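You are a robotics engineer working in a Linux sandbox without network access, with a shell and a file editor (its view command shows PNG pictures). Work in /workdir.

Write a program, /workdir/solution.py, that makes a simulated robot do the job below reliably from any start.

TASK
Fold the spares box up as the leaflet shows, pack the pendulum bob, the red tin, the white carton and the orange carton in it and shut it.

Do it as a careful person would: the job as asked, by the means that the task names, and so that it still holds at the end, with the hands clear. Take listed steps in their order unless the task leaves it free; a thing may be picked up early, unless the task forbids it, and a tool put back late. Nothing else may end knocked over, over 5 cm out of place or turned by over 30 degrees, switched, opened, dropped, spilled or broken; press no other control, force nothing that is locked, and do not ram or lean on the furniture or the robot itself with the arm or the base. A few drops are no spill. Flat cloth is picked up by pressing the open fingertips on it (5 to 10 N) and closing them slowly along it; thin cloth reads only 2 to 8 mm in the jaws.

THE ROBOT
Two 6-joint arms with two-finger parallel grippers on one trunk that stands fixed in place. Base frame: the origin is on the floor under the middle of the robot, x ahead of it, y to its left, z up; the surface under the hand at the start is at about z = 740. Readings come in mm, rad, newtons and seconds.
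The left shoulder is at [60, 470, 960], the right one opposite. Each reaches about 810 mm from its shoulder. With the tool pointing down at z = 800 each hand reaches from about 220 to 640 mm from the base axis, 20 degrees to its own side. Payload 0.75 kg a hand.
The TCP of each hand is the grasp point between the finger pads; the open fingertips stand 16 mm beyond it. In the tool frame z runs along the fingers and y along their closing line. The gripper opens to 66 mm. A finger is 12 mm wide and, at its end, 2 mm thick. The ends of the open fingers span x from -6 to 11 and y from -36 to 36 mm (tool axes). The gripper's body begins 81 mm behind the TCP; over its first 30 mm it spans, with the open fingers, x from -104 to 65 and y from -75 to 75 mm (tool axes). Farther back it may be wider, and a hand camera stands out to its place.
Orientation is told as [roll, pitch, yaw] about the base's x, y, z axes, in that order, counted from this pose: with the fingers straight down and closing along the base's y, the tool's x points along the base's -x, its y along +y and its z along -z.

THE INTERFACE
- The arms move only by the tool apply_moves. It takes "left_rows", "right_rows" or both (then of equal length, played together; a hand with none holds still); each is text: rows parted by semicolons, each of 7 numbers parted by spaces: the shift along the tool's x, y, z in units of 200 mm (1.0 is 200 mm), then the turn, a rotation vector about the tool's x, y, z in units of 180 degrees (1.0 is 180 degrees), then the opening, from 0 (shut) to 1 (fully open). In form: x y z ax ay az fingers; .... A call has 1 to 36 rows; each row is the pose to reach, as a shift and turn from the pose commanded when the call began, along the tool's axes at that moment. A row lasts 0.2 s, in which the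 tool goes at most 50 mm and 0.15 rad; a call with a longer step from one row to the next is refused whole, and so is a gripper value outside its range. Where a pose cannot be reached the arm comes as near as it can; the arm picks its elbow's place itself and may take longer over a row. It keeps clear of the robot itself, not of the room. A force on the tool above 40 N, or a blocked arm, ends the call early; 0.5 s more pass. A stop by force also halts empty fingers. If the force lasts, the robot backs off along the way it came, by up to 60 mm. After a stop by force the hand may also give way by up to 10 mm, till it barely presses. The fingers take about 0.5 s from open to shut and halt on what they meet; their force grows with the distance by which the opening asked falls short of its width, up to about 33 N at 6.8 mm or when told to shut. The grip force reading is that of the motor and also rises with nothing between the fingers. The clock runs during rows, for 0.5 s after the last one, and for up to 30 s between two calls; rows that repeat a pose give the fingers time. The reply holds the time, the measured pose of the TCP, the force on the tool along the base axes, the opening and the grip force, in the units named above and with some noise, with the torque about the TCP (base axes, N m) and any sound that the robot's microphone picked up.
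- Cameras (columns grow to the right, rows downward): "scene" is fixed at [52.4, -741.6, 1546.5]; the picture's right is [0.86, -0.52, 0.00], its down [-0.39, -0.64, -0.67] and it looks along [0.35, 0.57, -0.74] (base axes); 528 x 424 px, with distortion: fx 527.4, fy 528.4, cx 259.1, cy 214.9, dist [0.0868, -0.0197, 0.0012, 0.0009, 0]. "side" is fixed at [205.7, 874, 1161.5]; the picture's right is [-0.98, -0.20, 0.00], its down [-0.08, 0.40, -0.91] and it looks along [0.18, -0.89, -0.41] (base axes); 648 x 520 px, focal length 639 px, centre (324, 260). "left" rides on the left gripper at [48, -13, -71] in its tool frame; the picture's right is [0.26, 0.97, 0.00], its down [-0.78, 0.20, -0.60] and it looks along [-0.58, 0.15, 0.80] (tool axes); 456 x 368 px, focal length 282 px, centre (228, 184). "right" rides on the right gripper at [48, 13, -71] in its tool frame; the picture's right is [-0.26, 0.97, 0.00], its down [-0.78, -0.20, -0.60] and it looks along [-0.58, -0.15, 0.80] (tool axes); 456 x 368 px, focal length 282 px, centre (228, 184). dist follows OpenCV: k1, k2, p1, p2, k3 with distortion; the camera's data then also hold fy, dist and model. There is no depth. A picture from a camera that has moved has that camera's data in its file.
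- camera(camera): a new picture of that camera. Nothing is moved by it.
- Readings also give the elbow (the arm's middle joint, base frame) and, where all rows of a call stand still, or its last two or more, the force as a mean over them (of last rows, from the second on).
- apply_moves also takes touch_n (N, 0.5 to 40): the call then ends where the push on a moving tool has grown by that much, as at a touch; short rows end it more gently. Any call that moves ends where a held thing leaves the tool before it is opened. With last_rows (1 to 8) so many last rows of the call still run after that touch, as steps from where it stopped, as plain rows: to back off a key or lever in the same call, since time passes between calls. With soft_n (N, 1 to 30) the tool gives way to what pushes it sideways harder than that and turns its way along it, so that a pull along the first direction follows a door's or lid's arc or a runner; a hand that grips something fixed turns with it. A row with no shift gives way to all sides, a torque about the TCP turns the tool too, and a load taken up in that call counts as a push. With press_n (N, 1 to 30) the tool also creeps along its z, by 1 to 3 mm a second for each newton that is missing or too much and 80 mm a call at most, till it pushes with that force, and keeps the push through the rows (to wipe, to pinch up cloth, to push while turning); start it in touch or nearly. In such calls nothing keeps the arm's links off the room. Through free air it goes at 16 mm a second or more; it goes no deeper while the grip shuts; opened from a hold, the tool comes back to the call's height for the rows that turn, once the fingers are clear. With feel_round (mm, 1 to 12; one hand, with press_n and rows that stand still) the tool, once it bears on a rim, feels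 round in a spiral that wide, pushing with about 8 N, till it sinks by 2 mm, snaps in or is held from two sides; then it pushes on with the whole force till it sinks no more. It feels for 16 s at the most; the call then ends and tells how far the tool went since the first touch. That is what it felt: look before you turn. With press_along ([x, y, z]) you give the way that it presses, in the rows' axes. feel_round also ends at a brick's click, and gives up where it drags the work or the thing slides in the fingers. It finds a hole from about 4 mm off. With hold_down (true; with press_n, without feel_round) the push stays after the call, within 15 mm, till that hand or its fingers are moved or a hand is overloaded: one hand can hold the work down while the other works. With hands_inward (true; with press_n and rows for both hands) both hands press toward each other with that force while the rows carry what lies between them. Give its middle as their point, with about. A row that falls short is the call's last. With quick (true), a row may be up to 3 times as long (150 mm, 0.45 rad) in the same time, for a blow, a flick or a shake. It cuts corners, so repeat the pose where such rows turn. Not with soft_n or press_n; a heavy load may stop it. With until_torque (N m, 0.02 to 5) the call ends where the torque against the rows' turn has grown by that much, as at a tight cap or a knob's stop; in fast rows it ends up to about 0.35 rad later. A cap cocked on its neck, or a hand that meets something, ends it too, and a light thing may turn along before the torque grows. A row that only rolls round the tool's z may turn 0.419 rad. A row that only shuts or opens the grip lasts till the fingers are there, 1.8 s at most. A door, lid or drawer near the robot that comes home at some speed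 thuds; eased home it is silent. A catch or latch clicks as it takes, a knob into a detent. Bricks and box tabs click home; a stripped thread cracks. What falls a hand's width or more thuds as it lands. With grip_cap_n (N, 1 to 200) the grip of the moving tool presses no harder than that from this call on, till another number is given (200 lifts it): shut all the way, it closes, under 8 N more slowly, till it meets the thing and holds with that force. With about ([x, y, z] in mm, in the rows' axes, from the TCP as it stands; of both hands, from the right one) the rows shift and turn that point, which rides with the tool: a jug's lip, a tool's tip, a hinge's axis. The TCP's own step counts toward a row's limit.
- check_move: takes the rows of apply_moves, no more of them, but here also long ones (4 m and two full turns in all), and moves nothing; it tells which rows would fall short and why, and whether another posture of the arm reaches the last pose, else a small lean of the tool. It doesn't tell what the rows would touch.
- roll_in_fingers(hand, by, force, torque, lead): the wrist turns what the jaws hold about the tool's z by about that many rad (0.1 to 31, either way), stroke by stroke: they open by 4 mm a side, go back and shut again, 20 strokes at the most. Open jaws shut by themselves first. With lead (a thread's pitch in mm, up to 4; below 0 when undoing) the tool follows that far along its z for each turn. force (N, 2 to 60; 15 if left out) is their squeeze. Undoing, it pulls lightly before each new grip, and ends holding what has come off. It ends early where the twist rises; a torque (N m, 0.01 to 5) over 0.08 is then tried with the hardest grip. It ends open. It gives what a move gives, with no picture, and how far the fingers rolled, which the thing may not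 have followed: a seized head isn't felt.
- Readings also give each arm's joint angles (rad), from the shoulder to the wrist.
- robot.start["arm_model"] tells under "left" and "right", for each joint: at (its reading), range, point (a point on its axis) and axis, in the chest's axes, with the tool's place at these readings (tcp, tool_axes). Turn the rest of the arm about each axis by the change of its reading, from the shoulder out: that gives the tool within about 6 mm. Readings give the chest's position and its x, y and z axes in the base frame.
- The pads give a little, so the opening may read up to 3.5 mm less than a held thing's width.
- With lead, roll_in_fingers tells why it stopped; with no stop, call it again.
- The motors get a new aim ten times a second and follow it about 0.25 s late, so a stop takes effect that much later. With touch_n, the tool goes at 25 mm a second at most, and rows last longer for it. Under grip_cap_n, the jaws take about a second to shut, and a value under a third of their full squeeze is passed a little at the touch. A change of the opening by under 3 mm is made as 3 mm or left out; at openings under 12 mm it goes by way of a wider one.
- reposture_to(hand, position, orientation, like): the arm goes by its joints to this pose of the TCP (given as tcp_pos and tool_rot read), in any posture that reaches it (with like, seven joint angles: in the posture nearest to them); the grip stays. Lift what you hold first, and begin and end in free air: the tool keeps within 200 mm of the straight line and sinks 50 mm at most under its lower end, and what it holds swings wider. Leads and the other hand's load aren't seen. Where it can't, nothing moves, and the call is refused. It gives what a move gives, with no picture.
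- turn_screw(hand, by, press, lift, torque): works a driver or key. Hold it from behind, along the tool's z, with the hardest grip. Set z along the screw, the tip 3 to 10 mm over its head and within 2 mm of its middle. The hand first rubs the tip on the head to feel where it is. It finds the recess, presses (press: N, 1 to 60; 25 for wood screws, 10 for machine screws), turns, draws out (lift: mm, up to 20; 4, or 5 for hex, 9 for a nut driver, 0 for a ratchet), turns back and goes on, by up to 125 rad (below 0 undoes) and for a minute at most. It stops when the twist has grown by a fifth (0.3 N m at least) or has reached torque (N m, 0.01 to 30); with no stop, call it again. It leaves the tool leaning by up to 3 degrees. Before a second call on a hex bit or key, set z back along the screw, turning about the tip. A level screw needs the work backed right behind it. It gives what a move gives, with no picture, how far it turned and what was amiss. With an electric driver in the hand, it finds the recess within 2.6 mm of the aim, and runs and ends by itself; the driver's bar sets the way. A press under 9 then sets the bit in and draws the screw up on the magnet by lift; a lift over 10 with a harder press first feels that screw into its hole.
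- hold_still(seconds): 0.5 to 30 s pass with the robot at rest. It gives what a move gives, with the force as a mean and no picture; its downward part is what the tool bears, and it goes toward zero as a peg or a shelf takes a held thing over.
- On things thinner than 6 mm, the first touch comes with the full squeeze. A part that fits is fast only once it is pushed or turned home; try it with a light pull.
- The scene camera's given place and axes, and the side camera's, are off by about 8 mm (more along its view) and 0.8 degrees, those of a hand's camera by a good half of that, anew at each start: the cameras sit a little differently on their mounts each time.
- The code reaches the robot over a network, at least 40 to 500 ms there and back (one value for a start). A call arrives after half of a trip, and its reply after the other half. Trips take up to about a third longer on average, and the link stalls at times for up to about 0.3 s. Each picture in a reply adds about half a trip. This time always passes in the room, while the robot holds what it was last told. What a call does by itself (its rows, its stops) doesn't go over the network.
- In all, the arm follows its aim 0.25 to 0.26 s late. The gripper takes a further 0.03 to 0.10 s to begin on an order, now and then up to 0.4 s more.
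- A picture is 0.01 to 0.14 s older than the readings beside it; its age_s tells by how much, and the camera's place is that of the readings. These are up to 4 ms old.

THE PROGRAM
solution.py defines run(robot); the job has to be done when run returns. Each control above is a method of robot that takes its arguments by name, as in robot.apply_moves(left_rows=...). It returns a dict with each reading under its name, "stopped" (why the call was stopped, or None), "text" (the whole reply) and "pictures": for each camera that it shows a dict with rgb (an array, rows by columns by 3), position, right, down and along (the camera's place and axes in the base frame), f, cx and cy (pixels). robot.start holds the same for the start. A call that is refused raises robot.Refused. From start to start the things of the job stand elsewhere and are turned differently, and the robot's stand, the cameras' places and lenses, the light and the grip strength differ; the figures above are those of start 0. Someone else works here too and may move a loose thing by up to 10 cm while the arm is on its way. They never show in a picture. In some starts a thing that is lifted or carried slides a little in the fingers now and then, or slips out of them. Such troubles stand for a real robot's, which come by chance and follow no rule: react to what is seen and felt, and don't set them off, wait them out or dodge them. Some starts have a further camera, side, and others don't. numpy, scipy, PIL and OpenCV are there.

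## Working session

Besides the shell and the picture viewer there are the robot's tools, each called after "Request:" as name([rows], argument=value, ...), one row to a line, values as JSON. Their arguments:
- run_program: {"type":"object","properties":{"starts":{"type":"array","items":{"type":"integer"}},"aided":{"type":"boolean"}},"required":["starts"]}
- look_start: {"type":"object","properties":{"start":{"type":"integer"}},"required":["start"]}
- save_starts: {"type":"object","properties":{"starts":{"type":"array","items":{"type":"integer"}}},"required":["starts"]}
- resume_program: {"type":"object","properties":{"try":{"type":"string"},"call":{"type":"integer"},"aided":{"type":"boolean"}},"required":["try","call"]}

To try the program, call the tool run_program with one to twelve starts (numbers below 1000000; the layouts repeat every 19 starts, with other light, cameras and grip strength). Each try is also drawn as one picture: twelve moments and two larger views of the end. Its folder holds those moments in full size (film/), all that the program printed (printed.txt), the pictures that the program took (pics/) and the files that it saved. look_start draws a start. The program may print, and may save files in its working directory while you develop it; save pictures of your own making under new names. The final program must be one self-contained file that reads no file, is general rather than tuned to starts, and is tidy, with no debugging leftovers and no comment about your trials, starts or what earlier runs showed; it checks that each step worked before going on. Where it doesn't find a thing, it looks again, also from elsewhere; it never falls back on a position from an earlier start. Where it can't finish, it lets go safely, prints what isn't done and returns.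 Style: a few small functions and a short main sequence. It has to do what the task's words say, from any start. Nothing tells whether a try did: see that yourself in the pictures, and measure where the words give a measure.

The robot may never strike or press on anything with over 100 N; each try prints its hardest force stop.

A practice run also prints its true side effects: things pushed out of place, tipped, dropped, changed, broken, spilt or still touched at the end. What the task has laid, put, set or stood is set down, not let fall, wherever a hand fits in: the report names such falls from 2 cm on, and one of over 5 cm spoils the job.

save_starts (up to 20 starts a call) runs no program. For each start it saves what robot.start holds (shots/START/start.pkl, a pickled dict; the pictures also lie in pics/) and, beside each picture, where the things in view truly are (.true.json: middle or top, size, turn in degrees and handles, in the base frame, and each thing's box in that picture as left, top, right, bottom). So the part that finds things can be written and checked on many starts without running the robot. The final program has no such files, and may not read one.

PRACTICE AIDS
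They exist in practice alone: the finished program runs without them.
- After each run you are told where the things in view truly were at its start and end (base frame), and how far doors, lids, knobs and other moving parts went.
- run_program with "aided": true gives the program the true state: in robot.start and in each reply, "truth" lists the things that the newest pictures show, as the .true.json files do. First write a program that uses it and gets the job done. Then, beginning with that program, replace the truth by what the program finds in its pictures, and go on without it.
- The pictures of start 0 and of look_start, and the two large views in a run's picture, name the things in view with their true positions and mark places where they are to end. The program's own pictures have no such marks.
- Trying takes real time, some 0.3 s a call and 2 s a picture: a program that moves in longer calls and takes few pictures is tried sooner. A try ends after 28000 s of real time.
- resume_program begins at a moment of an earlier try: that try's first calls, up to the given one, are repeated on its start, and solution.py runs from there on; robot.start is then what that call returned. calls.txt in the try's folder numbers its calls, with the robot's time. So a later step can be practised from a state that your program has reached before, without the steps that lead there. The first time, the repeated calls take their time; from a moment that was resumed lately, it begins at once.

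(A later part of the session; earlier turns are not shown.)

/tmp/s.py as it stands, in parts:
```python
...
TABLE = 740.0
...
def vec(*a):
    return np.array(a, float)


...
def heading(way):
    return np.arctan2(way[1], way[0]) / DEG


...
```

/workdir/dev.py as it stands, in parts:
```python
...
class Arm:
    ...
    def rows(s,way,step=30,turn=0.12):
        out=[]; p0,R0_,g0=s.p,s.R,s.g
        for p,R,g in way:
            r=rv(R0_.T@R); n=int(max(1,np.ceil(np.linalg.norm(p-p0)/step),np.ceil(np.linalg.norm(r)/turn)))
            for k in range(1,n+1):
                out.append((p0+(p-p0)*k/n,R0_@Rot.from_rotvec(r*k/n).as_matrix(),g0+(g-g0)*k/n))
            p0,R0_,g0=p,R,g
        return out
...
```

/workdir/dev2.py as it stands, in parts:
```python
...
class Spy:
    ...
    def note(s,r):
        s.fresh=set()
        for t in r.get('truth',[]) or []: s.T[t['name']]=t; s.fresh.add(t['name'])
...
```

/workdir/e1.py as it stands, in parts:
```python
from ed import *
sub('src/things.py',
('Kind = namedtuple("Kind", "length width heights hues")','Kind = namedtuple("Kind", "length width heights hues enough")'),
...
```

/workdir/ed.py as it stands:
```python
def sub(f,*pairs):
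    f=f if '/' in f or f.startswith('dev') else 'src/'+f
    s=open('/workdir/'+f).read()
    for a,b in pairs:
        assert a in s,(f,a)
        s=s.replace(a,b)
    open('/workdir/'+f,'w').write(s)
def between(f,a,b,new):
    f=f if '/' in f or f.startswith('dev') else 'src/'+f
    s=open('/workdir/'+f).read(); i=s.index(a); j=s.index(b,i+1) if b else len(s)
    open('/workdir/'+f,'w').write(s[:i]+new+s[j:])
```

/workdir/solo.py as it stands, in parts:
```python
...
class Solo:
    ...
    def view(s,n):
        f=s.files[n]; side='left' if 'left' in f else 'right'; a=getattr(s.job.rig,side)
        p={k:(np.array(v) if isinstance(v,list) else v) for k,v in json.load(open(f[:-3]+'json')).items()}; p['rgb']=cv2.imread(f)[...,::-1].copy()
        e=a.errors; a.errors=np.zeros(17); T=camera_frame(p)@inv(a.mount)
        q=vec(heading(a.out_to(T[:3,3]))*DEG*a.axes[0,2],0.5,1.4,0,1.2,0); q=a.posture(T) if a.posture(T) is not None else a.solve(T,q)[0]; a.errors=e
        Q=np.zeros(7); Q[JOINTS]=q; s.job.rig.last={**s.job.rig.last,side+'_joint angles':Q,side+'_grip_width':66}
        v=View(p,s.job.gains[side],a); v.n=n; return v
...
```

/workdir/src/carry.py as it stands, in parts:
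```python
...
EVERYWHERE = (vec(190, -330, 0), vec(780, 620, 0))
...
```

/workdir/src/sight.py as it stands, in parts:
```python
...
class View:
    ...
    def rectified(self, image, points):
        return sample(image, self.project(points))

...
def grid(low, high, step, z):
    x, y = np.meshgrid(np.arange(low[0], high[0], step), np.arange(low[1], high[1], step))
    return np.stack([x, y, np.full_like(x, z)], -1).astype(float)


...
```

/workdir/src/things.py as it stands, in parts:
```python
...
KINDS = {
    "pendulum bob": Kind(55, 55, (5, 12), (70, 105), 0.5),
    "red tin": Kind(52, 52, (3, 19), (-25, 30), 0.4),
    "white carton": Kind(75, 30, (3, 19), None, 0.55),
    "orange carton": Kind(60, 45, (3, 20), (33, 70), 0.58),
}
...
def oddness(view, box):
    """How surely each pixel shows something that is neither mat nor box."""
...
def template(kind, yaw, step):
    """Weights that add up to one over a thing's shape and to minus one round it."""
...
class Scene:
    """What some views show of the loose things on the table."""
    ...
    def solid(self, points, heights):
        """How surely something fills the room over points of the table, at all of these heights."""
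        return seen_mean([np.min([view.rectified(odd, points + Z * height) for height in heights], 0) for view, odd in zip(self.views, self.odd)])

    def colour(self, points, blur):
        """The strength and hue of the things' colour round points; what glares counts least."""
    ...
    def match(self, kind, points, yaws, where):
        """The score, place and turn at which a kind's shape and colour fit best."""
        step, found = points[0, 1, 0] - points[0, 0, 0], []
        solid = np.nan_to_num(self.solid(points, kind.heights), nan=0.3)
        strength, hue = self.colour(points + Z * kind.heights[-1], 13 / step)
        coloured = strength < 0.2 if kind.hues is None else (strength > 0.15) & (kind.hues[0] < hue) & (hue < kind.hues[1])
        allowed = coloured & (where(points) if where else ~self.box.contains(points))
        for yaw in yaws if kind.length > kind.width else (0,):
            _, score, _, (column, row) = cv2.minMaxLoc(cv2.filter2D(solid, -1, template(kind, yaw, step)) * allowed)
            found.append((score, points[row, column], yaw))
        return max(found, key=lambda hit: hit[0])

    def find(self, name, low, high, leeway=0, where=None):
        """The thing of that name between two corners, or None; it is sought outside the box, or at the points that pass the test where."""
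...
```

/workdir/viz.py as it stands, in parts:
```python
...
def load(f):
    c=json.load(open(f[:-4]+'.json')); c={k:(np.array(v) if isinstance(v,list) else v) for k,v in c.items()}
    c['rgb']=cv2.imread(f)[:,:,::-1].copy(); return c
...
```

```bash
cd /workdir; cat solo.py; cat reg.py; ls runs/127_start245/pics | tail -40; tail -60 runs/127_start245/calls.txt | cut -c1-100; cat src/sight.py
```

```text
# rebuild views of a self-contained run from its pics
from offv import *
import json
class Solo:
    def __init__(s,run):
        s.dir='/workdir/runs/'+run; n=run.split('start')[1]
        s.job=Job(Fake(pickle.load(open(f'/workdir/shots/{n}/start.pkl','rb'))))
        s.files={int(os.path.basename(f).split("_")[0]):f for f in sorted(glob.glob(s.dir+'/pics/*_[lr]*.png')) if not os.path.basename(f).startswith('000')}
    def view(s,n):
        f=s.files[n]; side='left' if 'left' in f else 'right'; a=getattr(s.job.rig,side)
        p={k:(np.array(v) if isinstance(v,list) else v) for k,v in json.load(open(f[:-3]+'json')).items()}; p['rgb']=cv2.imread(f)[...,::-1].copy()
        e=a.errors; a.errors=np.zeros(17); T=camera_frame(p)@inv(a.mount)
        q=vec(heading(a.out_to(T[:3,3]))*DEG*a.axes[0,2],0.5,1.4,0,1.2,0); q=a.posture(T) if a.posture(T) is not None else a.solve(T,q)[0]; a.errors=e
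        Q=np.zeros(7); Q[JOINTS]=q; s.job.rig.last={**s.job.rig.last,side+'_joint angles':Q,side+'_grip_width':66}
        v=View(p,s.job.gains[side],a); v.n=n; return v
    def cal(s,a,b):
        vs=[s.view(n) for n in s.files if a<=n<=b]
        S=[(v,fit_box([v],search_box([v]),FREE)) for v in vs]; S=[x for x in S if sum(x[1].matched.values())>60]
        while True:
            box,m=calibrate(S)
            if m.max()<2: return box
            del S[m.argmax()]
# regression of the detection on saved views
from offv import *
import things, multiprocessing as mp
def groups(d):
    R=Run(d[5:]); L=open(d+'/log.txt').read(); done={k:int(n) for k,n in re.findall(r'== (\w+) done at call (\d+)',L)}
    end=max(R.ns)+1
    for phase,a,b in (('clear',done.get('find_blank'),done.get('clear_table',end)),('pack',done.get('fold_tabs'),done.get('pack',end))):
        if a is None: continue
        ns=[n for n in R.ns if a<n<=b]; runs=[]
        for n in ns:
            if runs and n-runs[-1][-1]<=3: runs[-1].append(n)
            else: runs.append([n])
        for k,r in enumerate(runs):
            if phase=='clear' and os.environ.get('ONLY'): continue
            if phase=='clear':
                if len(r)>=6: yield R,'survey',r[:6]
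                if len(r)==8: yield R,'close',r[-2:]
            else:
                if k: yield R,'packed',r[:3]; r=r[3:]
                if len(r)>=4: yield R,'survey',r[:4]
                if len(r)>=8 and len(r)<=10: yield R,'close',r[6:8]
def work(d):
    out=[]; hits=[]; note.hook=lambda tag,*a: hits.append(a)
    for R,kind,ns in groups(d):
        vs=[R.view(n) for n in ns]; sc=Scene(vs,vs[0].box); T=vs[-1].d['T']; G=vs[-1].d['G']; P={}
        for name in KINDS:
            t=T.get(name)
            if not t: continue
            if 'bob' in name: t=dict(t,yaw=t['yaw']+90,centre=vec(*t['centre'])-turn(Z,t['yaw'])@Y*6)
            P[name]=(put(G,(*t['centre'][:2],740)),t['yaw'])
        c=vs[0].box.at(0,0,0); inside=lambda p: abs(put(inv(vs[0].box.T),p)[:2]).max()<80 and vs[0].box.angles['front wall']>80
        if kind=='close':
            name=min(P,key=lambda k: 9999*inside(P[k][0])+sum(np.nan_to_num(np.linalg.norm(v.project(P[k][0])-(228,150)),nan=999) for v in vs)); qs=[(name,P[name][0]-130,P[name][0]+130)]
        elif kind=='survey': qs=[(k,*EVERYWHERE) for k in P if not inside(P[k][0])]
        else: qs=[(k,c-110,c+110) for k in P]
        for name,lo,hi in qs:
            where=None
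            if kind=='packed':
                others=[P[k][0] for k in P if k!=name and inside(P[k][0])]
                where=lambda p: np.all([vs[0].box.contains(p),*[np.linalg.norm((p-o)[...,:2],axis=-1)>32 for o in others]],0)
            th=sc.find(name,lo,hi,0,where); _,place,yaw,score=hits[-1]
            e=(place-P[name][0])[:2]; dy=0 if 'tin' in name else (yaw-P[name][1]+90)%180-90
            out.append((d[5:],ns[-1],kind if kind!='packed' or inside(P[name][0]) else 'absent',name,score,e,dy,P[name][0][:2]))
    return out
if __name__=='__main__':
    cv2.setNumThreads(1)
    ds=sorted(glob.glob('runs/%s_start*'%(sys.argv[1] if len(sys.argv)>1 else '09[67]')))
    res=sum(mp.Pool().map(work,ds,1),[]); pickle.dump(res,open('reg.pkl','wb'))
    for kind in ('survey','close','packed','absent'):
        for name in KINDS:
            r=[x for x in res if x[2]==kind and x[3]==name]
            if not r: continue
            s=np.array([x[4] for x in r]); e=np.array([np.linalg.norm(x[5]) for x in r]); dy=np.abs([x[6] for x in r])
            print(kind,name,len(r),'score',(100*np.percentile(s,[0,10,50,100])).round(),*(() if kind=='absent' else ('err',np.percentile(e,[50,90,100]).round(),'yaw',np.percentile(dy,[50,90,100]).round())))
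    bad=[x for x in res if x[2]!='absent' and (np.linalg.norm(x[5])>10 or abs(x[6])>15 or x[4]<(KINDS[x[3]].enough-0.15*(x[2]=='packed')))]
    print(len(bad),'bad')
    for x in bad[:int(sys.argv[2]) if len(sys.argv)>2 else 25]: print(*x[:4],'%.2f'%x[4],x[5].round(),'%.0f'%x[6],x[7].round())
197_left.json
197_left.png
199_left.json
199_left.png
202_left.json
202_left.png
204_left.json
204_left.png
206_left.json
206_left.png
209_right.json
209_right.png
211_right.json
211_right.png
214_right.json
214_right.png
217_left.json
217_left.png
219_left.json
219_left.png
221_left.json
221_left.png
224_left.json
224_left.png
226_left.json
226_left.png
228_left.json
228_left.png
231_right.json
231_right.png
233_right.json
233_right.png
236_right.json
236_right.png
239_left.json
239_left.png
241_left.json
241_left.png
243_left.json
243_left.png
149 377.9 s apply_moves
150 378.3 s camera
151 381.3 s apply_moves
152 386.6 s apply_moves
153 387.0 s camera
154 391.2 s apply_moves
155 391.6 s camera
156 395.3 s apply_moves
157 395.7 s camera
158 399.6 s apply_moves
159 400.1 s camera
160 405.6 s apply_moves
161 410.1 s apply_moves
162 410.5 s camera
163 413.8 s apply_moves
164 414.1 s camera
165 417.6 s apply_moves
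166 418.0 s camera
167 424.1 s apply_moves
168 424.5 s camera
169 427.8 s apply_moves
170 428.2 s camera
171 431.7 s apply_moves
172 432.1 s camera
173 435.9 s apply_moves
174 440.1 s apply_moves
175 440.4 s camera
176 443.9 s apply_moves
177 444.3 s camera
178 447.7 s apply_moves
179 448.1 s camera
180 453.5 s apply_moves
181 457.4 s apply_moves
182 457.7 s camera
183 461.5 s apply_moves
184 461.8 s camera
185 465.6 s apply_moves
186 466.0 s camera
187 472.4 s apply_moves
188 472.8 s camera
189 475.9 s apply_moves
190 476.3 s camera
191 479.8 s apply_moves
192 480.2 s camera
193 485.5 s apply_moves
194 490.6 s apply_moves
195 491.1 s camera
196 494.4 s apply_moves
197 494.8 s camera
198 497.9 s apply_moves
199 498.3 s camera
200 503.5 s apply_moves
201 507.0 s apply_moves
202 507.4 s camera
203 511.0 s apply_moves
204 511.4 s camera
205 514.7 s apply_moves
206 515.0 s camera
207 517.7 s apply_moves
208 519.2 s apply_moves
from core import *
from scipy.optimize import least_squares

CARD = 3.0
MAT, BROWN = -0.5, 0.39
FINGER = np.array([(x, y, z) for z, xs, thick in ((20, (-7, 12), 6), (-45, (-26, 19), 24)) for x in xs for y in (-3, thick)], float)
SIDE = [(86.5, -83.3), (136, -83.3), (136, 83.3), (86.5, 83.3)]
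EAR = [(88.5, 83.3), (134.3, 83.3), (134.3, 122), (124.5, 142), (88.5, 142)]
WING = [(82, -293), (124, -278), (124, -190), (116, -172), (107, -159), (95, -148.5), (82, -143)]


def mirrored(outline, u=-1, v=1):
    return [(a * u, b * v) for a, b in outline]


def whole(half):
    return half + mirrored(half)[::-1]


Panel = namedtuple("Panel", "parent crease axis outline")
PANELS = {
    "base": Panel(None, (0, 0), X, whole([(86.5, -86.5), (86.5, 86.5)])),
    "left side": Panel("base", (86.5, 0), -Y, SIDE),
    "right side": Panel("base", (-86.5, 0), Y, mirrored(SIDE)),
    "left front ear": Panel("left side", (0, 83.3), X, EAR),
    "right front ear": Panel("right side", (0, 83.3), X, mirrored(EAR)),
    "left back ear": Panel("left side", (0, -83.3), -X, mirrored(EAR, 1, -0.995)),
    "right back ear": Panel("right side", (0, -83.3), -X, mirrored(EAR, -1, -0.995)),
    "front wall": Panel("base", (0, 86.5), X, whole([(86, 86.5), (86, 135.5)])),
    "wall top": Panel("front wall", (0, 135.5), X, whole([(83.5, 135.5), (83.5, 142.3)])),
    "inner wall": Panel("wall top", (0, 142.3), X, whole([(83.5, 142.3), (80.5, 189.5), (64, 189.5), (62, 193), (33, 193), (31, 189.5)])),
    "back wall": Panel("base", (0, -86.5), -X, whole([(85, -135.7), (85, -86.5)])),
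    "lid": Panel("back wall", (0, -135.7), -X, whole([(82.5, -299.7), (82.5, -135.7)])),
    "left lid wing": Panel("lid", (82, 0), -Y, WING),
    "right lid wing": Panel("lid", (-82, 0), Y, mirrored(WING)),
    "lid flap": Panel("lid", (0, -299.7), -X, whole([(66, -341), (78, -299.7)])),
}
CREASES = list(PANELS)[1:]


class Box:
    """The spares box: where its base lies, and how many degrees each crease is folded."""

    def __init__(self, T, angles=()):
        self.T, self.angles = T, {**dict.fromkeys(CREASES, 0.0), **dict(angles)}

    def bent(self, angles):
        return Box(self.T, {**self.angles, **angles})

    def outlines(self):
        return [put(T, [(*corner, CARD / 2) for corner in PANELS[name].outline]) for name, T in self.frames().items()]

    def frames(self):
        found = {"base": self.T}
        for name in CREASES:
            panel = PANELS[name]
            found[name] = found[panel.parent] @ about(vec(*panel.crease, CARD / 2), turn(panel.axis, self.angles[name]))
        return found

    def at(self, *point):
        return put(self.T, point)

    def contains(self, points):
        return (abs(put(inv(self.T), points)[..., :2]).max(-1) < 75) & (self.angles["front wall"] > 80)

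    def along(self, *direction):
        return self.T[:3, :3] @ vec(*direction)


def rim(outline, step=4):
    """Points round an outline, and the way it runs at each."""
    corners = np.array([(*corner, 0) for corner in outline], float)
    points, ways = [], []
    for a, b in zip(corners, np.roll(corners, -1, 0)):
        count = int(np.linalg.norm(b - a) / step) + 1
        points += [a + (b - a) * t for t in (np.arange(count) + 0.5) / count]
        ways += [unit(b - a)] * count
    return np.array(points), np.array(ways)


RIMS = {name: rim(panel.outline) for name, panel in PANELS.items()}


def cast_of(rgb):
    """The gains that take a camera's colour cast out, judged by the blue mat."""
    logs = np.log(cv2.GaussianBlur(rgb.astype(np.float32), (0, 0), 1.5) + 4)
    red, green = logs[..., 0] - logs[..., 2], logs[..., 1] - logs[..., 2]
    blueness = np.where((green < 0) & (rgb.max(2) > 60), -red, -1)
    blue = abs(blueness - np.percentile(blueness, 96)) < 0.1
    return np.exp(vec(MAT - np.median(red[blue]), 0.7 * MAT - np.median(green[blue]), 0)).astype(np.float32)


class View:
    """A picture, and the place it was taken from."""

    def __init__(self, picture, gains, arm=None):
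        self.picture, self.arm, self.q = picture, arm, arm.q if arm else None
        self.T = arm.eye(self.q) if arm else camera_frame(picture)
        self.rgb = cv2.GaussianBlur(picture["rgb"].astype(np.float32), (0, 0), 0.7) * gains
        self.glare = picture["rgb"].max(2) > 247
        self.chroma = -np.diff(np.log(self.rgb + 4)) * (self.rgb.max(2, keepdims=True) > 25)
        for side in (1, -1) if arm else ():
            finger = put(arm.truly(self.q)[0], (FINGER + Y * arm.width / 2) * (1, side, 1))
            self.chroma[self.covered([finger]) > 0] = np.nan
        self.warmth = self.chroma.sum(2)
        self.card = np.float32(abs(self.warmth - BROWN) < 0.22) - (self.warmth < MAT / 2)

    def covered(self, shapes):
        """The pixels that convex shapes cover, each given by its corners."""
        mask = np.zeros(self.rgb.shape[:2], np.float32)
        for pixels in map(self.project, shapes):
            pixels = pixels[np.isfinite(pixels[:, 0])]
            if len(pixels):
                cv2.fillConvexPoly(mask, cv2.convexHull(np.int32((pixels - 0.5) * 8)), 1, shift=3)
        return mask

    def rectified(self, image, points):
        return sample(image, self.project(points))

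    def project(self, points):
        """Pixels of points; not a number for those far out of view."""
        local = put(inv(self.T), points)
        x, y = np.moveaxis(local[..., :2] / np.where(local[..., 2:] > 15, local[..., 2:], np.nan), -1, 0)
        k1, k2, p1, p2, k3 = self.picture.get("dist", np.zeros(5))
        r = np.where(x * x + y * y < (1.5 if k1 else 30), x * x + y * y, np.nan)
        bulge = 1 + r * (k1 + r * (k2 + r * k3))
        x, y = x * bulge + 2 * p1 * x * y + p2 * (r + 2 * x * x), y * bulge + 2 * p2 * x * y + p1 * (r + 2 * y * y)
        c = self.picture
        return np.stack([x * c["f"] + c["cx"], y * c.get("fy", c["f"]) + c["cy"]], -1)


def sample(image, pixels):
    at = np.nan_to_num(pixels - 0.5, nan=-9).astype(np.float32)
    return cv2.remap(image, at[..., 0], at[..., 1], cv2.INTER_LINEAR, borderValue=(np.nan,) * 3)


def grid(low, high, step, z):
    x, y = np.meshgrid(np.arange(low[0], high[0], step), np.arange(low[1], high[1], step))
    return np.stack([x, y, np.full_like(x, z)], -1).astype(float)


def search_box(views, angles=(), step=4.0):
    """Lay the box's outline over the pictures at every turn, layer by layer, and give the place where it covers most card."""
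    table, half = grid((-150, -1050), (1000, 550), step, TABLE + CARD), int(370 / step)
    layers = {}
    for outline in Box(np.eye(4), angles).outlines():
        layers.setdefault(int(outline[:, 2].mean() // 30), []).append(outline)
    seen = {k: sum(np.nan_to_num(view.rectified(view.card, table + Z * (np.vstack(layer)[:, 2].mean() - CARD / 2))) for view in views)
            for k, layer in layers.items()}
    found = []
    for yaw in np.arange(-75, 76, 3):
        shapes = {k: np.zeros((2 * half + 1,) * 2, np.float32) for k in layers}
        for k, layer in layers.items():
            for outline in layer:
                cv2.fillPoly(shapes[k], [np.int32(np.round((outline @ turn(Z, yaw).T)[:, :2] / step + half))], 1)
        shapes[0] -= (cv2.dilate(shapes[0], np.ones((13, 13))) - shapes[0]) * (len(layers) == 1)
        scores = sum(cv2.filter2D(seen[k], -1, shapes[k], borderType=cv2.BORDER_CONSTANT) for k in layers)
        _, score, _, (column, row) = cv2.minMaxLoc(scores)
        found.append((score, frame(table[row, column] - CARD * Z, turn(Z, yaw))))
    return Box(max(found, key=lambda pair: pair[0])[1], angles)


def overlap(views, box):
    """How many pixels of mat, of grey and of card the box covers in the views."""
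    outlines = box.outlines()
    warmth = np.concatenate([view.warmth[view.covered(outlines) > 0] for view in views])
    return np.histogram(warmth[np.isfinite(warmth)], (-9, MAT / 2, BROWN - 0.22, BROWN + 0.46))[0]


def silhouette(view, box):
    """Points of the box that should stand out against the background: their panels, places and outward ways in the picture."""
    slabs, found = [], []
    for name, T in box.frames().items():
        points, ways = RIMS[name]
        lower = 1.8 if T[2, 2] > 0.99 else 0.5
        faces = put(T, [points + lower * Z, points + CARD * Z])
        slabs.append(faces.reshape(-1, 3))
        pixels = view.project(faces)
        run = view.project(faces[0] + ways @ T[:3, :3].T) - pixels[0]
        length = np.linalg.norm(run, axis=1)
        good = np.isfinite(pixels.sum((0, 2))) & (length > 0.25)
        for sign in (1, -1):
            out = sign * run[good, ::-1] * (1, -1) / length[good, None]
            upper = ((pixels[1] - pixels[0])[good] * out).sum(1) > 0
            found.append((np.full(len(out), name), np.where(upper[:, None], faces[1, good], faces[0, good]), out))
    names, points, out = map(np.concatenate, zip(*found))
    if not len(names):
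        return names, points, out
    free = (sample(view.covered(slabs), view.project(points)[:, None] + vec(2, 4, 6)[:, None] * out[:, None]) < 0.5).all(1)
    return names[free], points[free], out[free]


def edge_offsets(view, pixels, out, reach):
    """How far out from each pixel the card gives way to the mat; not a number where it doesn't."""
    steps = np.arange(-reach - 3, reach + 3.1, 0.5)
    line = pixels[:, None] + steps[:, None] * out[:, None]
    warmth, excess = np.nan_to_num(sample(view.warmth, line)), sample(view.rgb[..., 0] - view.rgb[..., 2], line)
    crossing = (warmth[:, :-12] > 0.15) & (warmth[:, 12:] < -0.2)
    score = crossing * (warmth[:, 5:-7] - warmth[:, 7:-5]) * np.exp(-0.5 * (steps[6:-6] / reach) ** 2)
    first = score.argmax(1)
    window = np.take_along_axis(excess, first[:, None] + np.arange(13), 1)
    card, mat = window[:, 1:3].mean(1, keepdims=True), window[:, -3:-1].mean(1, keepdims=True)
    offsets = steps[first + 2] - 0.25 + 0.5 * np.clip((window[:, 2:11] - mat) / (card - mat + 1e-6), 0, 1).sum(1)
    return np.where(score.max(1) > 0.04, offsets, np.nan)


def edge_equations(view, box, reach, without):
    """The measured offsets of the silhouette, and how they depend on the box's pose and creases."""
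    names, points, out = silhouette(view, box)
    if not len(names):
        return np.zeros((0, 6 + len(CREASES))), np.zeros(0), names
    pixels, frames = view.project(points), box.frames()
    slope = np.stack([((view.project(points + 0.1 * axis) - pixels) * out).sum(1) * 10 for axis in np.eye(3)], 1)
    local = slope @ box.T[:3, :3]
    J = np.hstack([local, np.cross(put(inv(box.T), points), local), np.zeros((len(points), len(CREASES)))])
    for name in set(names):
        mine = names == name
        while name != "base":
            panel, T = PANELS[name], frames[name]
            lever = points[mine] - put(T, (*panel.crease, CARD / 2))
            J[mine, 6 + CREASES.index(name)] = (np.cross(T[:3, :3] @ panel.axis, lever) * slope[mine]).sum(1)
            name = panel.parent
    unwanted = J[:, [6 + CREASES.index(name) for name in without]].any(1)
    return np.nan_to_num(J), np.where(unwanted, np.nan, edge_offsets(view, pixels, out, reach)), names


Fit = namedtuple("Fit", "box spread matched")
FREE = vec(40, 40, 40, 0.1, 0.1, 0.1)
ON_TABLE = vec(15, 15, 0.7, 0.003, 0.003, 0.08)


def fit_box(views, box, doubt=ON_TABLE, loose=(), without=(), reaches=(20, 14, 9, 6, 4, 3)):
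    """Fit the box to its outline in the views, without what hangs on some creases; loose names the creases that may give, with degrees."""
    prior = np.r_[doubt, [dict(loose).get(name, 0.01) * DEG for name in CREASES]] ** -2.0
    x, fitted = np.zeros(len(prior)), box
    for reach in reaches:
        J, offsets, names = map(np.concatenate, zip(*[edge_equations(view, fitted, reach, without) for view in views]))
        r, step, blur = np.nan_to_num(offsets), np.zeros(len(x)), max(0.6, reach / 5)
        for widen in (4, 2, 1, 1, 1):
            weight = np.isfinite(offsets) / (1 + ((r - J @ step) / (blur * widen)) ** 2) / (3 * blur) ** 2
            H = J.T @ (J * weight[:, None]) + np.diag(prior)
            step = np.linalg.solve(H, J.T @ (weight * r) - prior * x)
        x += step
        fitted = Box(box.T @ twist(x), {name: box.angles[name] + x[6 + k] / DEG for k, name in enumerate(CREASES)})
    return Fit(fitted, np.linalg.inv(H), Counter(names[abs(offsets - J @ step) < 1.2]))


def refit(views, box, doubts):
    """Fit the box anew; the creases in doubt are first tried through their ranges of angles, the expected ones winning a tie."""
    def merit(angles):
        mat, grey, card = overlap(views, fitted.bent(angles))
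        return card - grey - 2 * mat - 3 * sum(abs(angle - box.angles[name]) for name, angle in angles.items())
    loose = {name: 8 if name in doubts else 3 for name, angle in box.angles.items() if abs(angle) > 2 or name in doubts}
    widest = box.bent({name: low for name, (low, _) in doubts.items()})
    fitted = Box(fit_box(views, widest, loose=loose, without=doubts).box.T, box.angles)
    coarse = product(*[np.linspace(*ends, 6) for ends in doubts.values()])
    best = max([{name: box.angles[name] for name in doubts}, *(dict(zip(doubts, angles)) for angles in coarse)], key=merit)
    for name, (low, high) in [*doubts.items()] * 2:
        best = max(({**best, name: angle} for angle in np.arange(low, high + 1, 4)), key=merit)
    return fit_box(views, fitted.bent(best), loose=loose, reaches=(12, 8, 5, 3))


ARM_DOUBT = np.r_[vec(2, 0.5, 0.5, 3, 3, 3) * DEG, 8, 8, 4, vec(0.4, 0.4) * DEG, 4, 4, 4, vec(0.4, 0.4, 0.4) * DEG]


def calibrate(sightings):
    """Find each arm's errors from views of the flat blank and their fits; give the blank, and by how much each view disagrees."""
    arms = list(dict.fromkeys(view.arm for view, _ in sightings))
    floor = np.diag(vec(0.6, 0.6, 0.6, 0.002, 0.002, 0.002) ** 2)
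    terms = [(view, inv(fit.box.T) @ view.T, np.linalg.cholesky(np.linalg.inv(fit.spread[:6, :6] + floor)).T) for view, fit in sightings]
    start = level(sightings[0][1].box.T)

    def unpack(x):
        return dict(zip(arms, x[:-3].reshape(-1, 17) * ARM_DOUBT)), start @ twist([100 * x[-3], 100 * x[-2], 0, 0, 0, x[-1]])

    def misses(x):
        errors, place = unpack(x)
        return np.concatenate([x] + [weight @ untwist(seen @ inv(view.arm.eye(view.q, errors[view.arm])) @ place) for view, seen, weight in terms])

    best = least_squares(misses, np.zeros(17 * len(arms) + 3), loss="soft_l1", f_scale=2, max_nfev=20)
    errors, place = unpack(best.x)
    for arm in arms:
        arm.errors = errors[arm]
    return Box(place), np.sqrt(np.mean(best.fun[len(best.x):].reshape(-1, 6) ** 2, 1))


def level(T):
    """The same place, laid flat on the table."""
    return frame((*T[:2, 3], TABLE), turn(Z, heading(T[:3, 0])))
```

```bash
cd /workdir; cat > t34.py <<'E'
from solo import *
import things
S=Solo('127_start245'); ns=list(S.files); print(ns)
cal=[n for n in ns if n<=50]
box=S.cal(ns[3],ns[18]); print(box.T[:3,3], heading(box.T[:3,0]))
note.hook=lambda tag,*a: print(tag,a[0],np.round(a[1]),a[2],'%.2f'%a[3])
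last=ns[-26:]
vs=[S.view(n) for n in last]
pickle.dump((S.job.left.errors,S.job.right.errors,box),open('/tmp/c245.pkl','wb'))
for k in (8,11,14,17,20,23,26):
    sc=Scene(vs[:k],box); print(k); t=sc.find('orange carton',*EVERYWHERE)
    P=grid(vec(403,275,0)-2,vec(403,275,0)+2,1,TABLE)
    P=grid(vec(343,215,0),vec(463,335,0),1,TABLE)
    st,hue=sc.colour(P+Z*20,13); print(' colour',st[60,60],hue[60,60])
    so=np.nan_to_num(sc.solid(P,(3,20)),nan=.3); print(' score',max(cv2.filter2D(so,-1,template(KINDS['orange carton'],y,1))[50:70,50:70].max() for y in range(126,146,2)))
sc=Scene(vs[:8],box)
tiles=[]
for v,o in zip(vs[:8],sc.odd):
    tiles.append(np.vstack([v.picture['rgb'][...,::-1],cv2.cvtColor(np.uint8(np.nan_to_num(o,nan=.5)*255),cv2.COLOR_GRAY2BGR)]))
cv2.imwrite('v/a.png',cv2.resize(np.hstack(tiles[:4]),None,fx=.7,fy=.7))
E
python3 t34.py
```

```text
[2, 6, 8, 11, 13, 16, 18, 21, 23, 26, 28, 32, 35, 38, 40, 43, 45, 48, 50, 53, 55, 58, 61, 65, 67, 70, 72, 76, 79, 81, 84, 86, 96, 98, 101, 103, 107, 109, 111, 114, 117, 120, 122, 125, 127, 136, 139, 141, 143, 147, 149, 151, 153, 157, 159, 161, 164, 166, 175, 177, 179, 182, 185, 187, 189, 192, 195, 197, 199, 202, 204, 206, 209, 211, 214, 217, 219, 221, 224, 226, 228, 231, 233, 236, 239, 241, 243]
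[ 427.3 -338.4  740. ] -25.792715828121352
8
find orange carton [196.  83. 740.] 98 0.49
 colour 0.98184186 55.777466
 score 0.5177965
11
find orange carton [195.  81. 740.] 98 0.49
 colour 0.96146333 55.599224
 score 0.53499943
14
find orange carton [194.  81. 740.] 90 0.50
 colour 0.9649964 55.41444
 score 0.50396794
17
find orange carton [194.  81. 740.] 90 0.50
 colour 0.9494905 55.328545
 score 0.50887704
20
find orange carton [194.  81. 740.] 90 0.50
 colour 0.9514988 54.965164
 score 0.483024
23
find orange carton [194.  81. 740.] 90 0.50
 colour 0.962752 55.109364
 score 0.47283435
26
find orange carton [194.  81. 740.] 90 0.50
 colour 0.9626647 55.10635
 score 0.4776376
```

View /workdir/v/a.png

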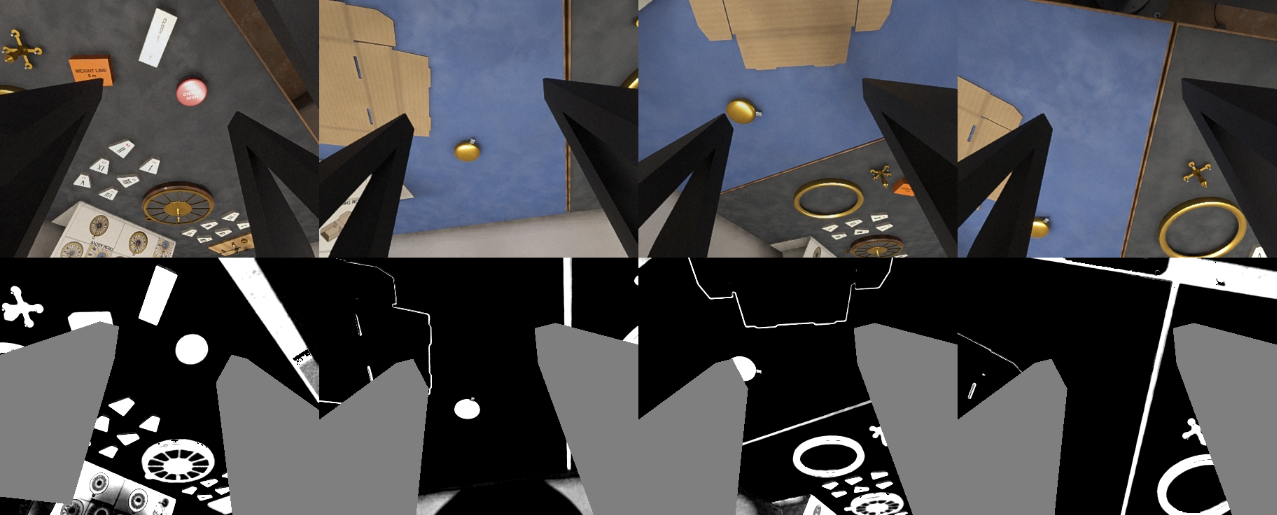

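```bash
cd /workdir; cat >> t34.py <<'E'
P=grid(vec(303,175,0),vec(503,375,0),1,TABLE)
sc=Scene(vs,box); rows=[]
for v,o in zip(vs,sc.odd):
    a=v.rectified(np.float32(v.picture['rgb'][...,::-1]),P+Z*20)
    s=np.min([v.rectified(o,P+Z*h) for h in (3,20)],0)
    if np.isfinite(s[70:130,70:130]).mean()<0.2: continue
    t=np.vstack([np.uint8(np.nan_to_num(a)),cv2.cvtColor(np.uint8(np.nan_to_num(s,nan=.5)*255),cv2.COLOR_GRAY2BGR)]).copy()
    cv2.putText(t,str(v.n),(3,15),0,.5,(0,255,0)); rows.append(t)
s=sc.solid(P,(3,20)); rows.append(np.vstack([cv2.cvtColor(np.uint8(np.nan_to_num(s,nan=.5)*255),cv2.COLOR_GRAY2BGR)]*2))
while len(rows)%7: rows.append(rows[0]*0)
cv2.imwrite('v/a.png',np.vstack([np.hstack(rows[i:i+7]) for i in range(0,len(rows),7)]))
E
python3 t34.py >/dev/null
```

```text
(no output)
```

View /workdir/v/a.png

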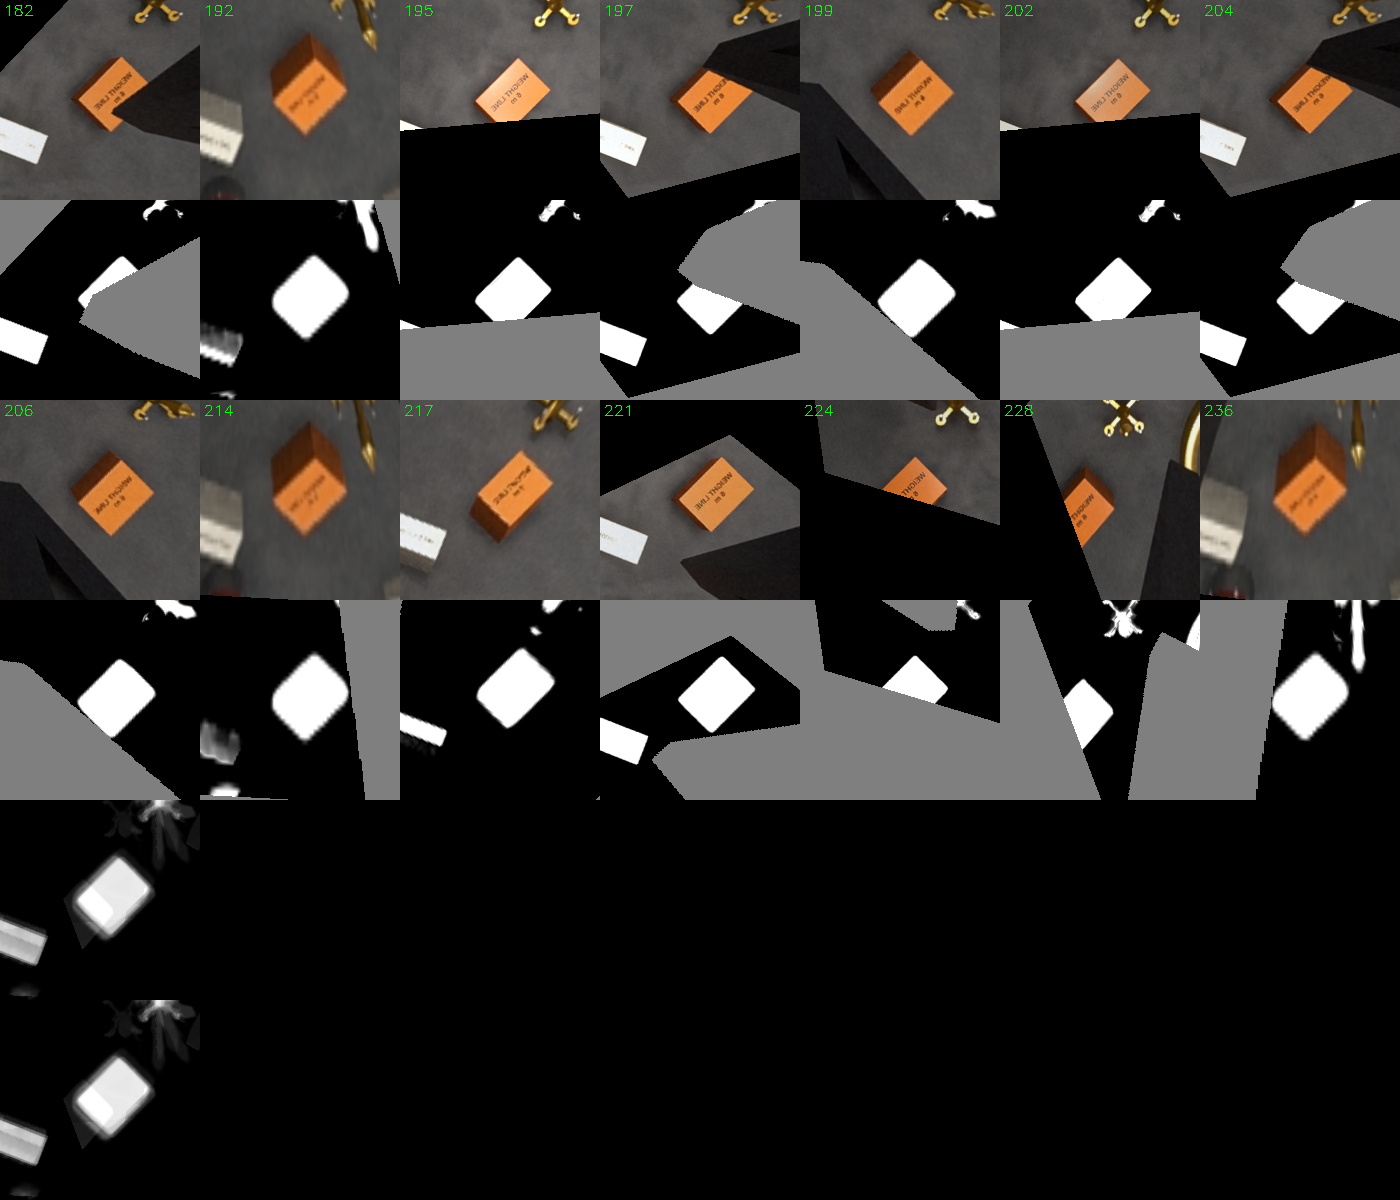

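```bash
cd /workdir; cat > t35.py <<'E'
from solo import *
import things
S=Solo('127_start245'); ns=list(S.files)
S.job.left.errors,S.job.right.errors,box=pickle.load(open('/tmp/c245.pkl','rb'))
note.hook=lambda tag,*a: print(tag,a[0],np.round(a[1]),a[2],'%.2f'%a[3])
vs=[S.view(n) for n in ns[-26:]]
for k in (8,14,26):
    sc=Scene(vs[:k],box); print(k, sc.match(KINDS['orange carton'],grid(*EVERYWHERE,3,TABLE),range(0,180,10),None))
    for name in KINDS: sc.find(name,*EVERYWHERE)
E
python3 t35.py; python3 - <<'E'
from ed import *
sub('things.py',("""            _, score, _, (column, row) = cv2.minMaxLoc(cv2.filter2D(solid, -1, template(kind, yaw, step)) * allowed)
""","""            scores = cv2.filter2D(solid, -1, template(kind, yaw, step), borderType=cv2.BORDER_REPLICATE)
            _, score, _, (column, row) = cv2.minMaxLoc(scores * allowed)
"""))
E
echo after; python3 t35.py
```

```text
8 (0.6104705929756165, array([190.,  81., 740.]), 90)
find pendulum bob [ 643. -144.  740.] 320 0.81
find red tin [331. 418. 740.] 0 0.68
find white carton [310. 313. 740.] 22 0.67
find orange carton [196.  83. 740.] 98 0.49
14 (0.6072208881378174, array([190.,  81., 740.]), 90)
find pendulum bob [ 643. -144.  740.] 325 0.81
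find red tin [331. 418. 740.] 0 0.68
find white carton [310. 314. 740.] 21 0.62
find orange carton [194.  81. 740.] 90 0.50
26 (0.6072208881378174, array([190.,  81., 740.]), 90)
find pendulum bob [ 642. -144.  740.] 310 0.82
find red tin [331. 416. 740.] 0 0.64
find white carton [310. 313. 740.] 22 0.56
find orange carton [194.  81. 740.] 90 0.50
after
8 (0.591785728931427, array([418., 270., 740.]), 130)
find pendulum bob [ 643. -144.  740.] 320 0.81
find red tin [331. 418. 740.] 0 0.68
find white carton [310. 313. 740.] 22 0.67
find orange carton [417. 270. 740.] 135 0.60
14 (0.5843336582183838, array([424., 264., 740.]), 50)
find pendulum bob [ 643. -144.  740.] 325 0.81
find red tin [331. 418. 740.] 0 0.68
find white carton [310. 314. 740.] 21 0.62
find orange carton [423. 263. 740.] 46 0.60
26 (0.5270464420318604, array([418., 270., 740.]), 130)
find pendulum bob [ 642. -144.  740.] 310 0.82
find red tin [331. 416. 740.] 0 0.64
find white carton [310. 313. 740.] 22 0.56
find orange carton [417. 269. 740.] 133 0.53
```

```bash
cd /workdir; cat > t36.py <<'E'
from solo import *
import things
S=Solo('127_start245'); ns=list(S.files)
S.job.left.errors,S.job.right.errors,box=pickle.load(open('/tmp/c245.pkl','rb'))
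vs=[S.view(n) for n in ns[-26:]]
P=grid(vec(357,210,0),vec(477,330,0),1,TABLE); kind=KINDS['orange carton']; rows=[]
for k in (8,14,26):
    sc=Scene(vs[:k],box); so=np.nan_to_num(sc.solid(P,kind.heights),nan=.3)
    st,hue=sc.colour(P+Z*20,13)
    print(k,[round(float(cv2.filter2D(so,-1,template(kind,y,1))[45:75,45:75].max()),2) for y in (45,130,133,136)],st[60,60],hue[60,60], so[60,60])
    rows.append(np.hstack([so*255,np.clip(hue*3,0,255),template(kind,133,1)[0,0]*0+cv2.resize(template(kind,133,1),(120,120))*2e5+128]))
cv2.imwrite('v/a.png',cv2.resize(np.uint8(np.vstack(rows).clip(0,255)),None,fx=2,fy=2))
for v in vs:
    o=oddness(v,box); print(v.n, v.T[:3,3].round(), np.round(v.rectified(o,P[58:60,58:60]+Z*10)[0,0],2), end=' | ')
E
python3 t36.py
```

```text
8 [0.6, 0.6, 0.6, 0.6] 0.9811043 56.72223 1.0
14 [0.6, 0.59, 0.59, 0.59] 0.9611976 56.220684 1.0
26 [0.52, 0.53, 0.53, 0.53] 0.9499568 55.78462 0.9230769
182 [ 243.  255. 1061.] nan | 185 [ 358.  -26. 1041.] nan | 187 [ 440. -282. 1051.] nan | 189 [ 239.  -23. 1065.] nan | 192 [ 315. -215. 1052.] 1.0 | 195 [ 337.  321. 1034.] 1.0 | 197 [ 243.  246. 1033.] 1.0 | 199 [ 245.   72. 1033.] 1.0 | 202 [ 340.  322. 1027.] 1.0 | 204 [ 241.  244. 1036.] 1.0 | 206 [ 245.   73. 1032.] 1.0 | 209 [ 244.  -76. 1022.] nan | 211 [ 248. -250. 1023.] nan | 214 [ 340. -320. 1019.] 1.0 | 217 [ 248.  558. 1029.] 1.0 | 219 [ 242.  402. 1038.] nan | 221 [ 262.  266. 1026.] 1.0 | 224 [ 436.  313. 1023.] 1.0 | 226 [ 394.  196. 1029.] nan | 228 [ 434.   30. 1013.] 0.0 | 231 [ 433.  -35. 1013.] nan | 233 [ 399. -203. 1020.] nan | 236 [ 442. -314. 1018.] 1.0 | 239 [ 433.  547. 1035.] nan | 241 [ 391.  387. 1027.] nan | 243 [ 444.  260. 1029.] nan | 
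```

View /workdir/v/a.png

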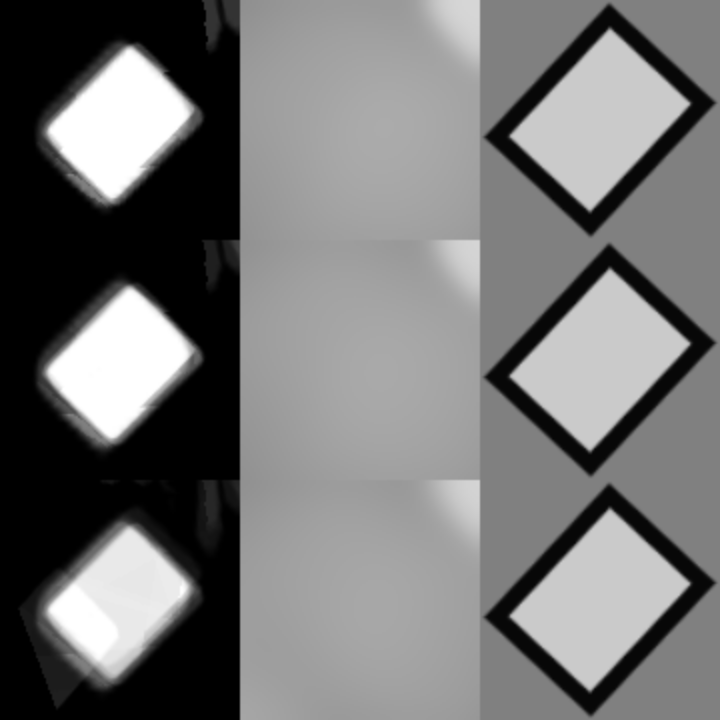

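```bash
cd /workdir; cat > t37.py <<'E'
from solo import *
import things
S=Solo('127_start245'); ns=list(S.files)
S.job.left.errors,S.job.right.errors,box=pickle.load(open('/tmp/c245.pkl','rb'))
vs=[S.view(n) for n in ns[-26:]]
P=grid(vec(357,210,0),vec(477,330,0),1,TABLE); kind=KINDS['orange carton']; print(kind)
sc=Scene(vs[:8],box); so=np.nan_to_num(sc.solid(P,kind.heights),nan=.3)
t=template(kind,133,1); print(t.shape,(t>0).sum(),(t<0).sum(),t[t>0].sum(),t[t<0].sum(),(so>.9).sum(),(so>.5).sum(),(so>.2).sum())
w=so[12:109,12:109]; print((w*t)[t>0].sum(),(w*t)[t<0].sum())
print(cv2.minAreaRect(np.argwhere(so>.5)[:,::-1].astype(np.float32)))
E
python3 t37.py; sed -n 1,60p src/core.py
```

```text
Kind(length=60, width=45, heights=(3, 20), hues=(33, 70), enough=0.58)
(97, 97) 2679 1820 0.9761414 -0.9761414 2786 3235 3941
0.9716345 -0.3729557
((60.00000762939453, 61.0), (50.91168212890625, 65.05382537841797), 45.0)
import re
from collections import Counter, namedtuple
from itertools import islice, product

import numpy as np
import cv2
from scipy.spatial.transform import Rotation

DEG = np.pi / 180
X, Y, Z = np.eye(3)
TABLE = 740.0
JOINTS = [0, 1, 3, 4, 5, 6]
GAP = 66.0
TIP = np.array([2.7, 0.0, 16.0])
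STIFFNESS = np.array([82, 295, 283, 46, 60, 15])
STAND = (180, 842)
REST = {"left": (320, 400, 960), "right": (300, -570, 980)}
HULL = np.array([(x, y, z) for y0, z, xs in ((36, 16, (-2, 8)), (75, -75, (-30, 35)), (25, -65, (65,)), (25, -90, (-104,)), (30, -200, (-30, 30)))
                 for x in xs for y in (-y0, y0)], float)
Row = namedtuple("Row", "aim grip sense wanted load")
Spot = namedtuple("Spot", "T grip load", defaults=[np.zeros(6)])


def vec(*a):
    return np.array(a, float)


def unit(a):
    return a / np.linalg.norm(a)


def turn(axis, degrees):
    return cv2.Rodrigues(unit(vec(*axis)) * degrees * DEG)[0]


def cos_sin(degrees):
    return np.cos(degrees * DEG), np.sin(degrees * DEG)


def heading(way):
    return np.arctan2(way[1], way[0]) / DEG


def lean(toward, degrees):
    """The way that fingers point when they lean by so much from straight down, their tips toward a direction."""
    return unit(toward * (1, 1, 0)) * np.sin(degrees * DEG) - Z * np.cos(degrees * DEG)


def rotvec(R):
    return Rotation.from_matrix(R).as_rotvec()


def frame(p=(0, 0, 0), R=np.eye(3)):
    T = np.eye(4)
    T[:3, :3], T[:3, 3] = R, p
    return T


def twist(x):
    return frame(x[:3], cv2.Rodrigues(vec(*x[3:6]))[0])
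```

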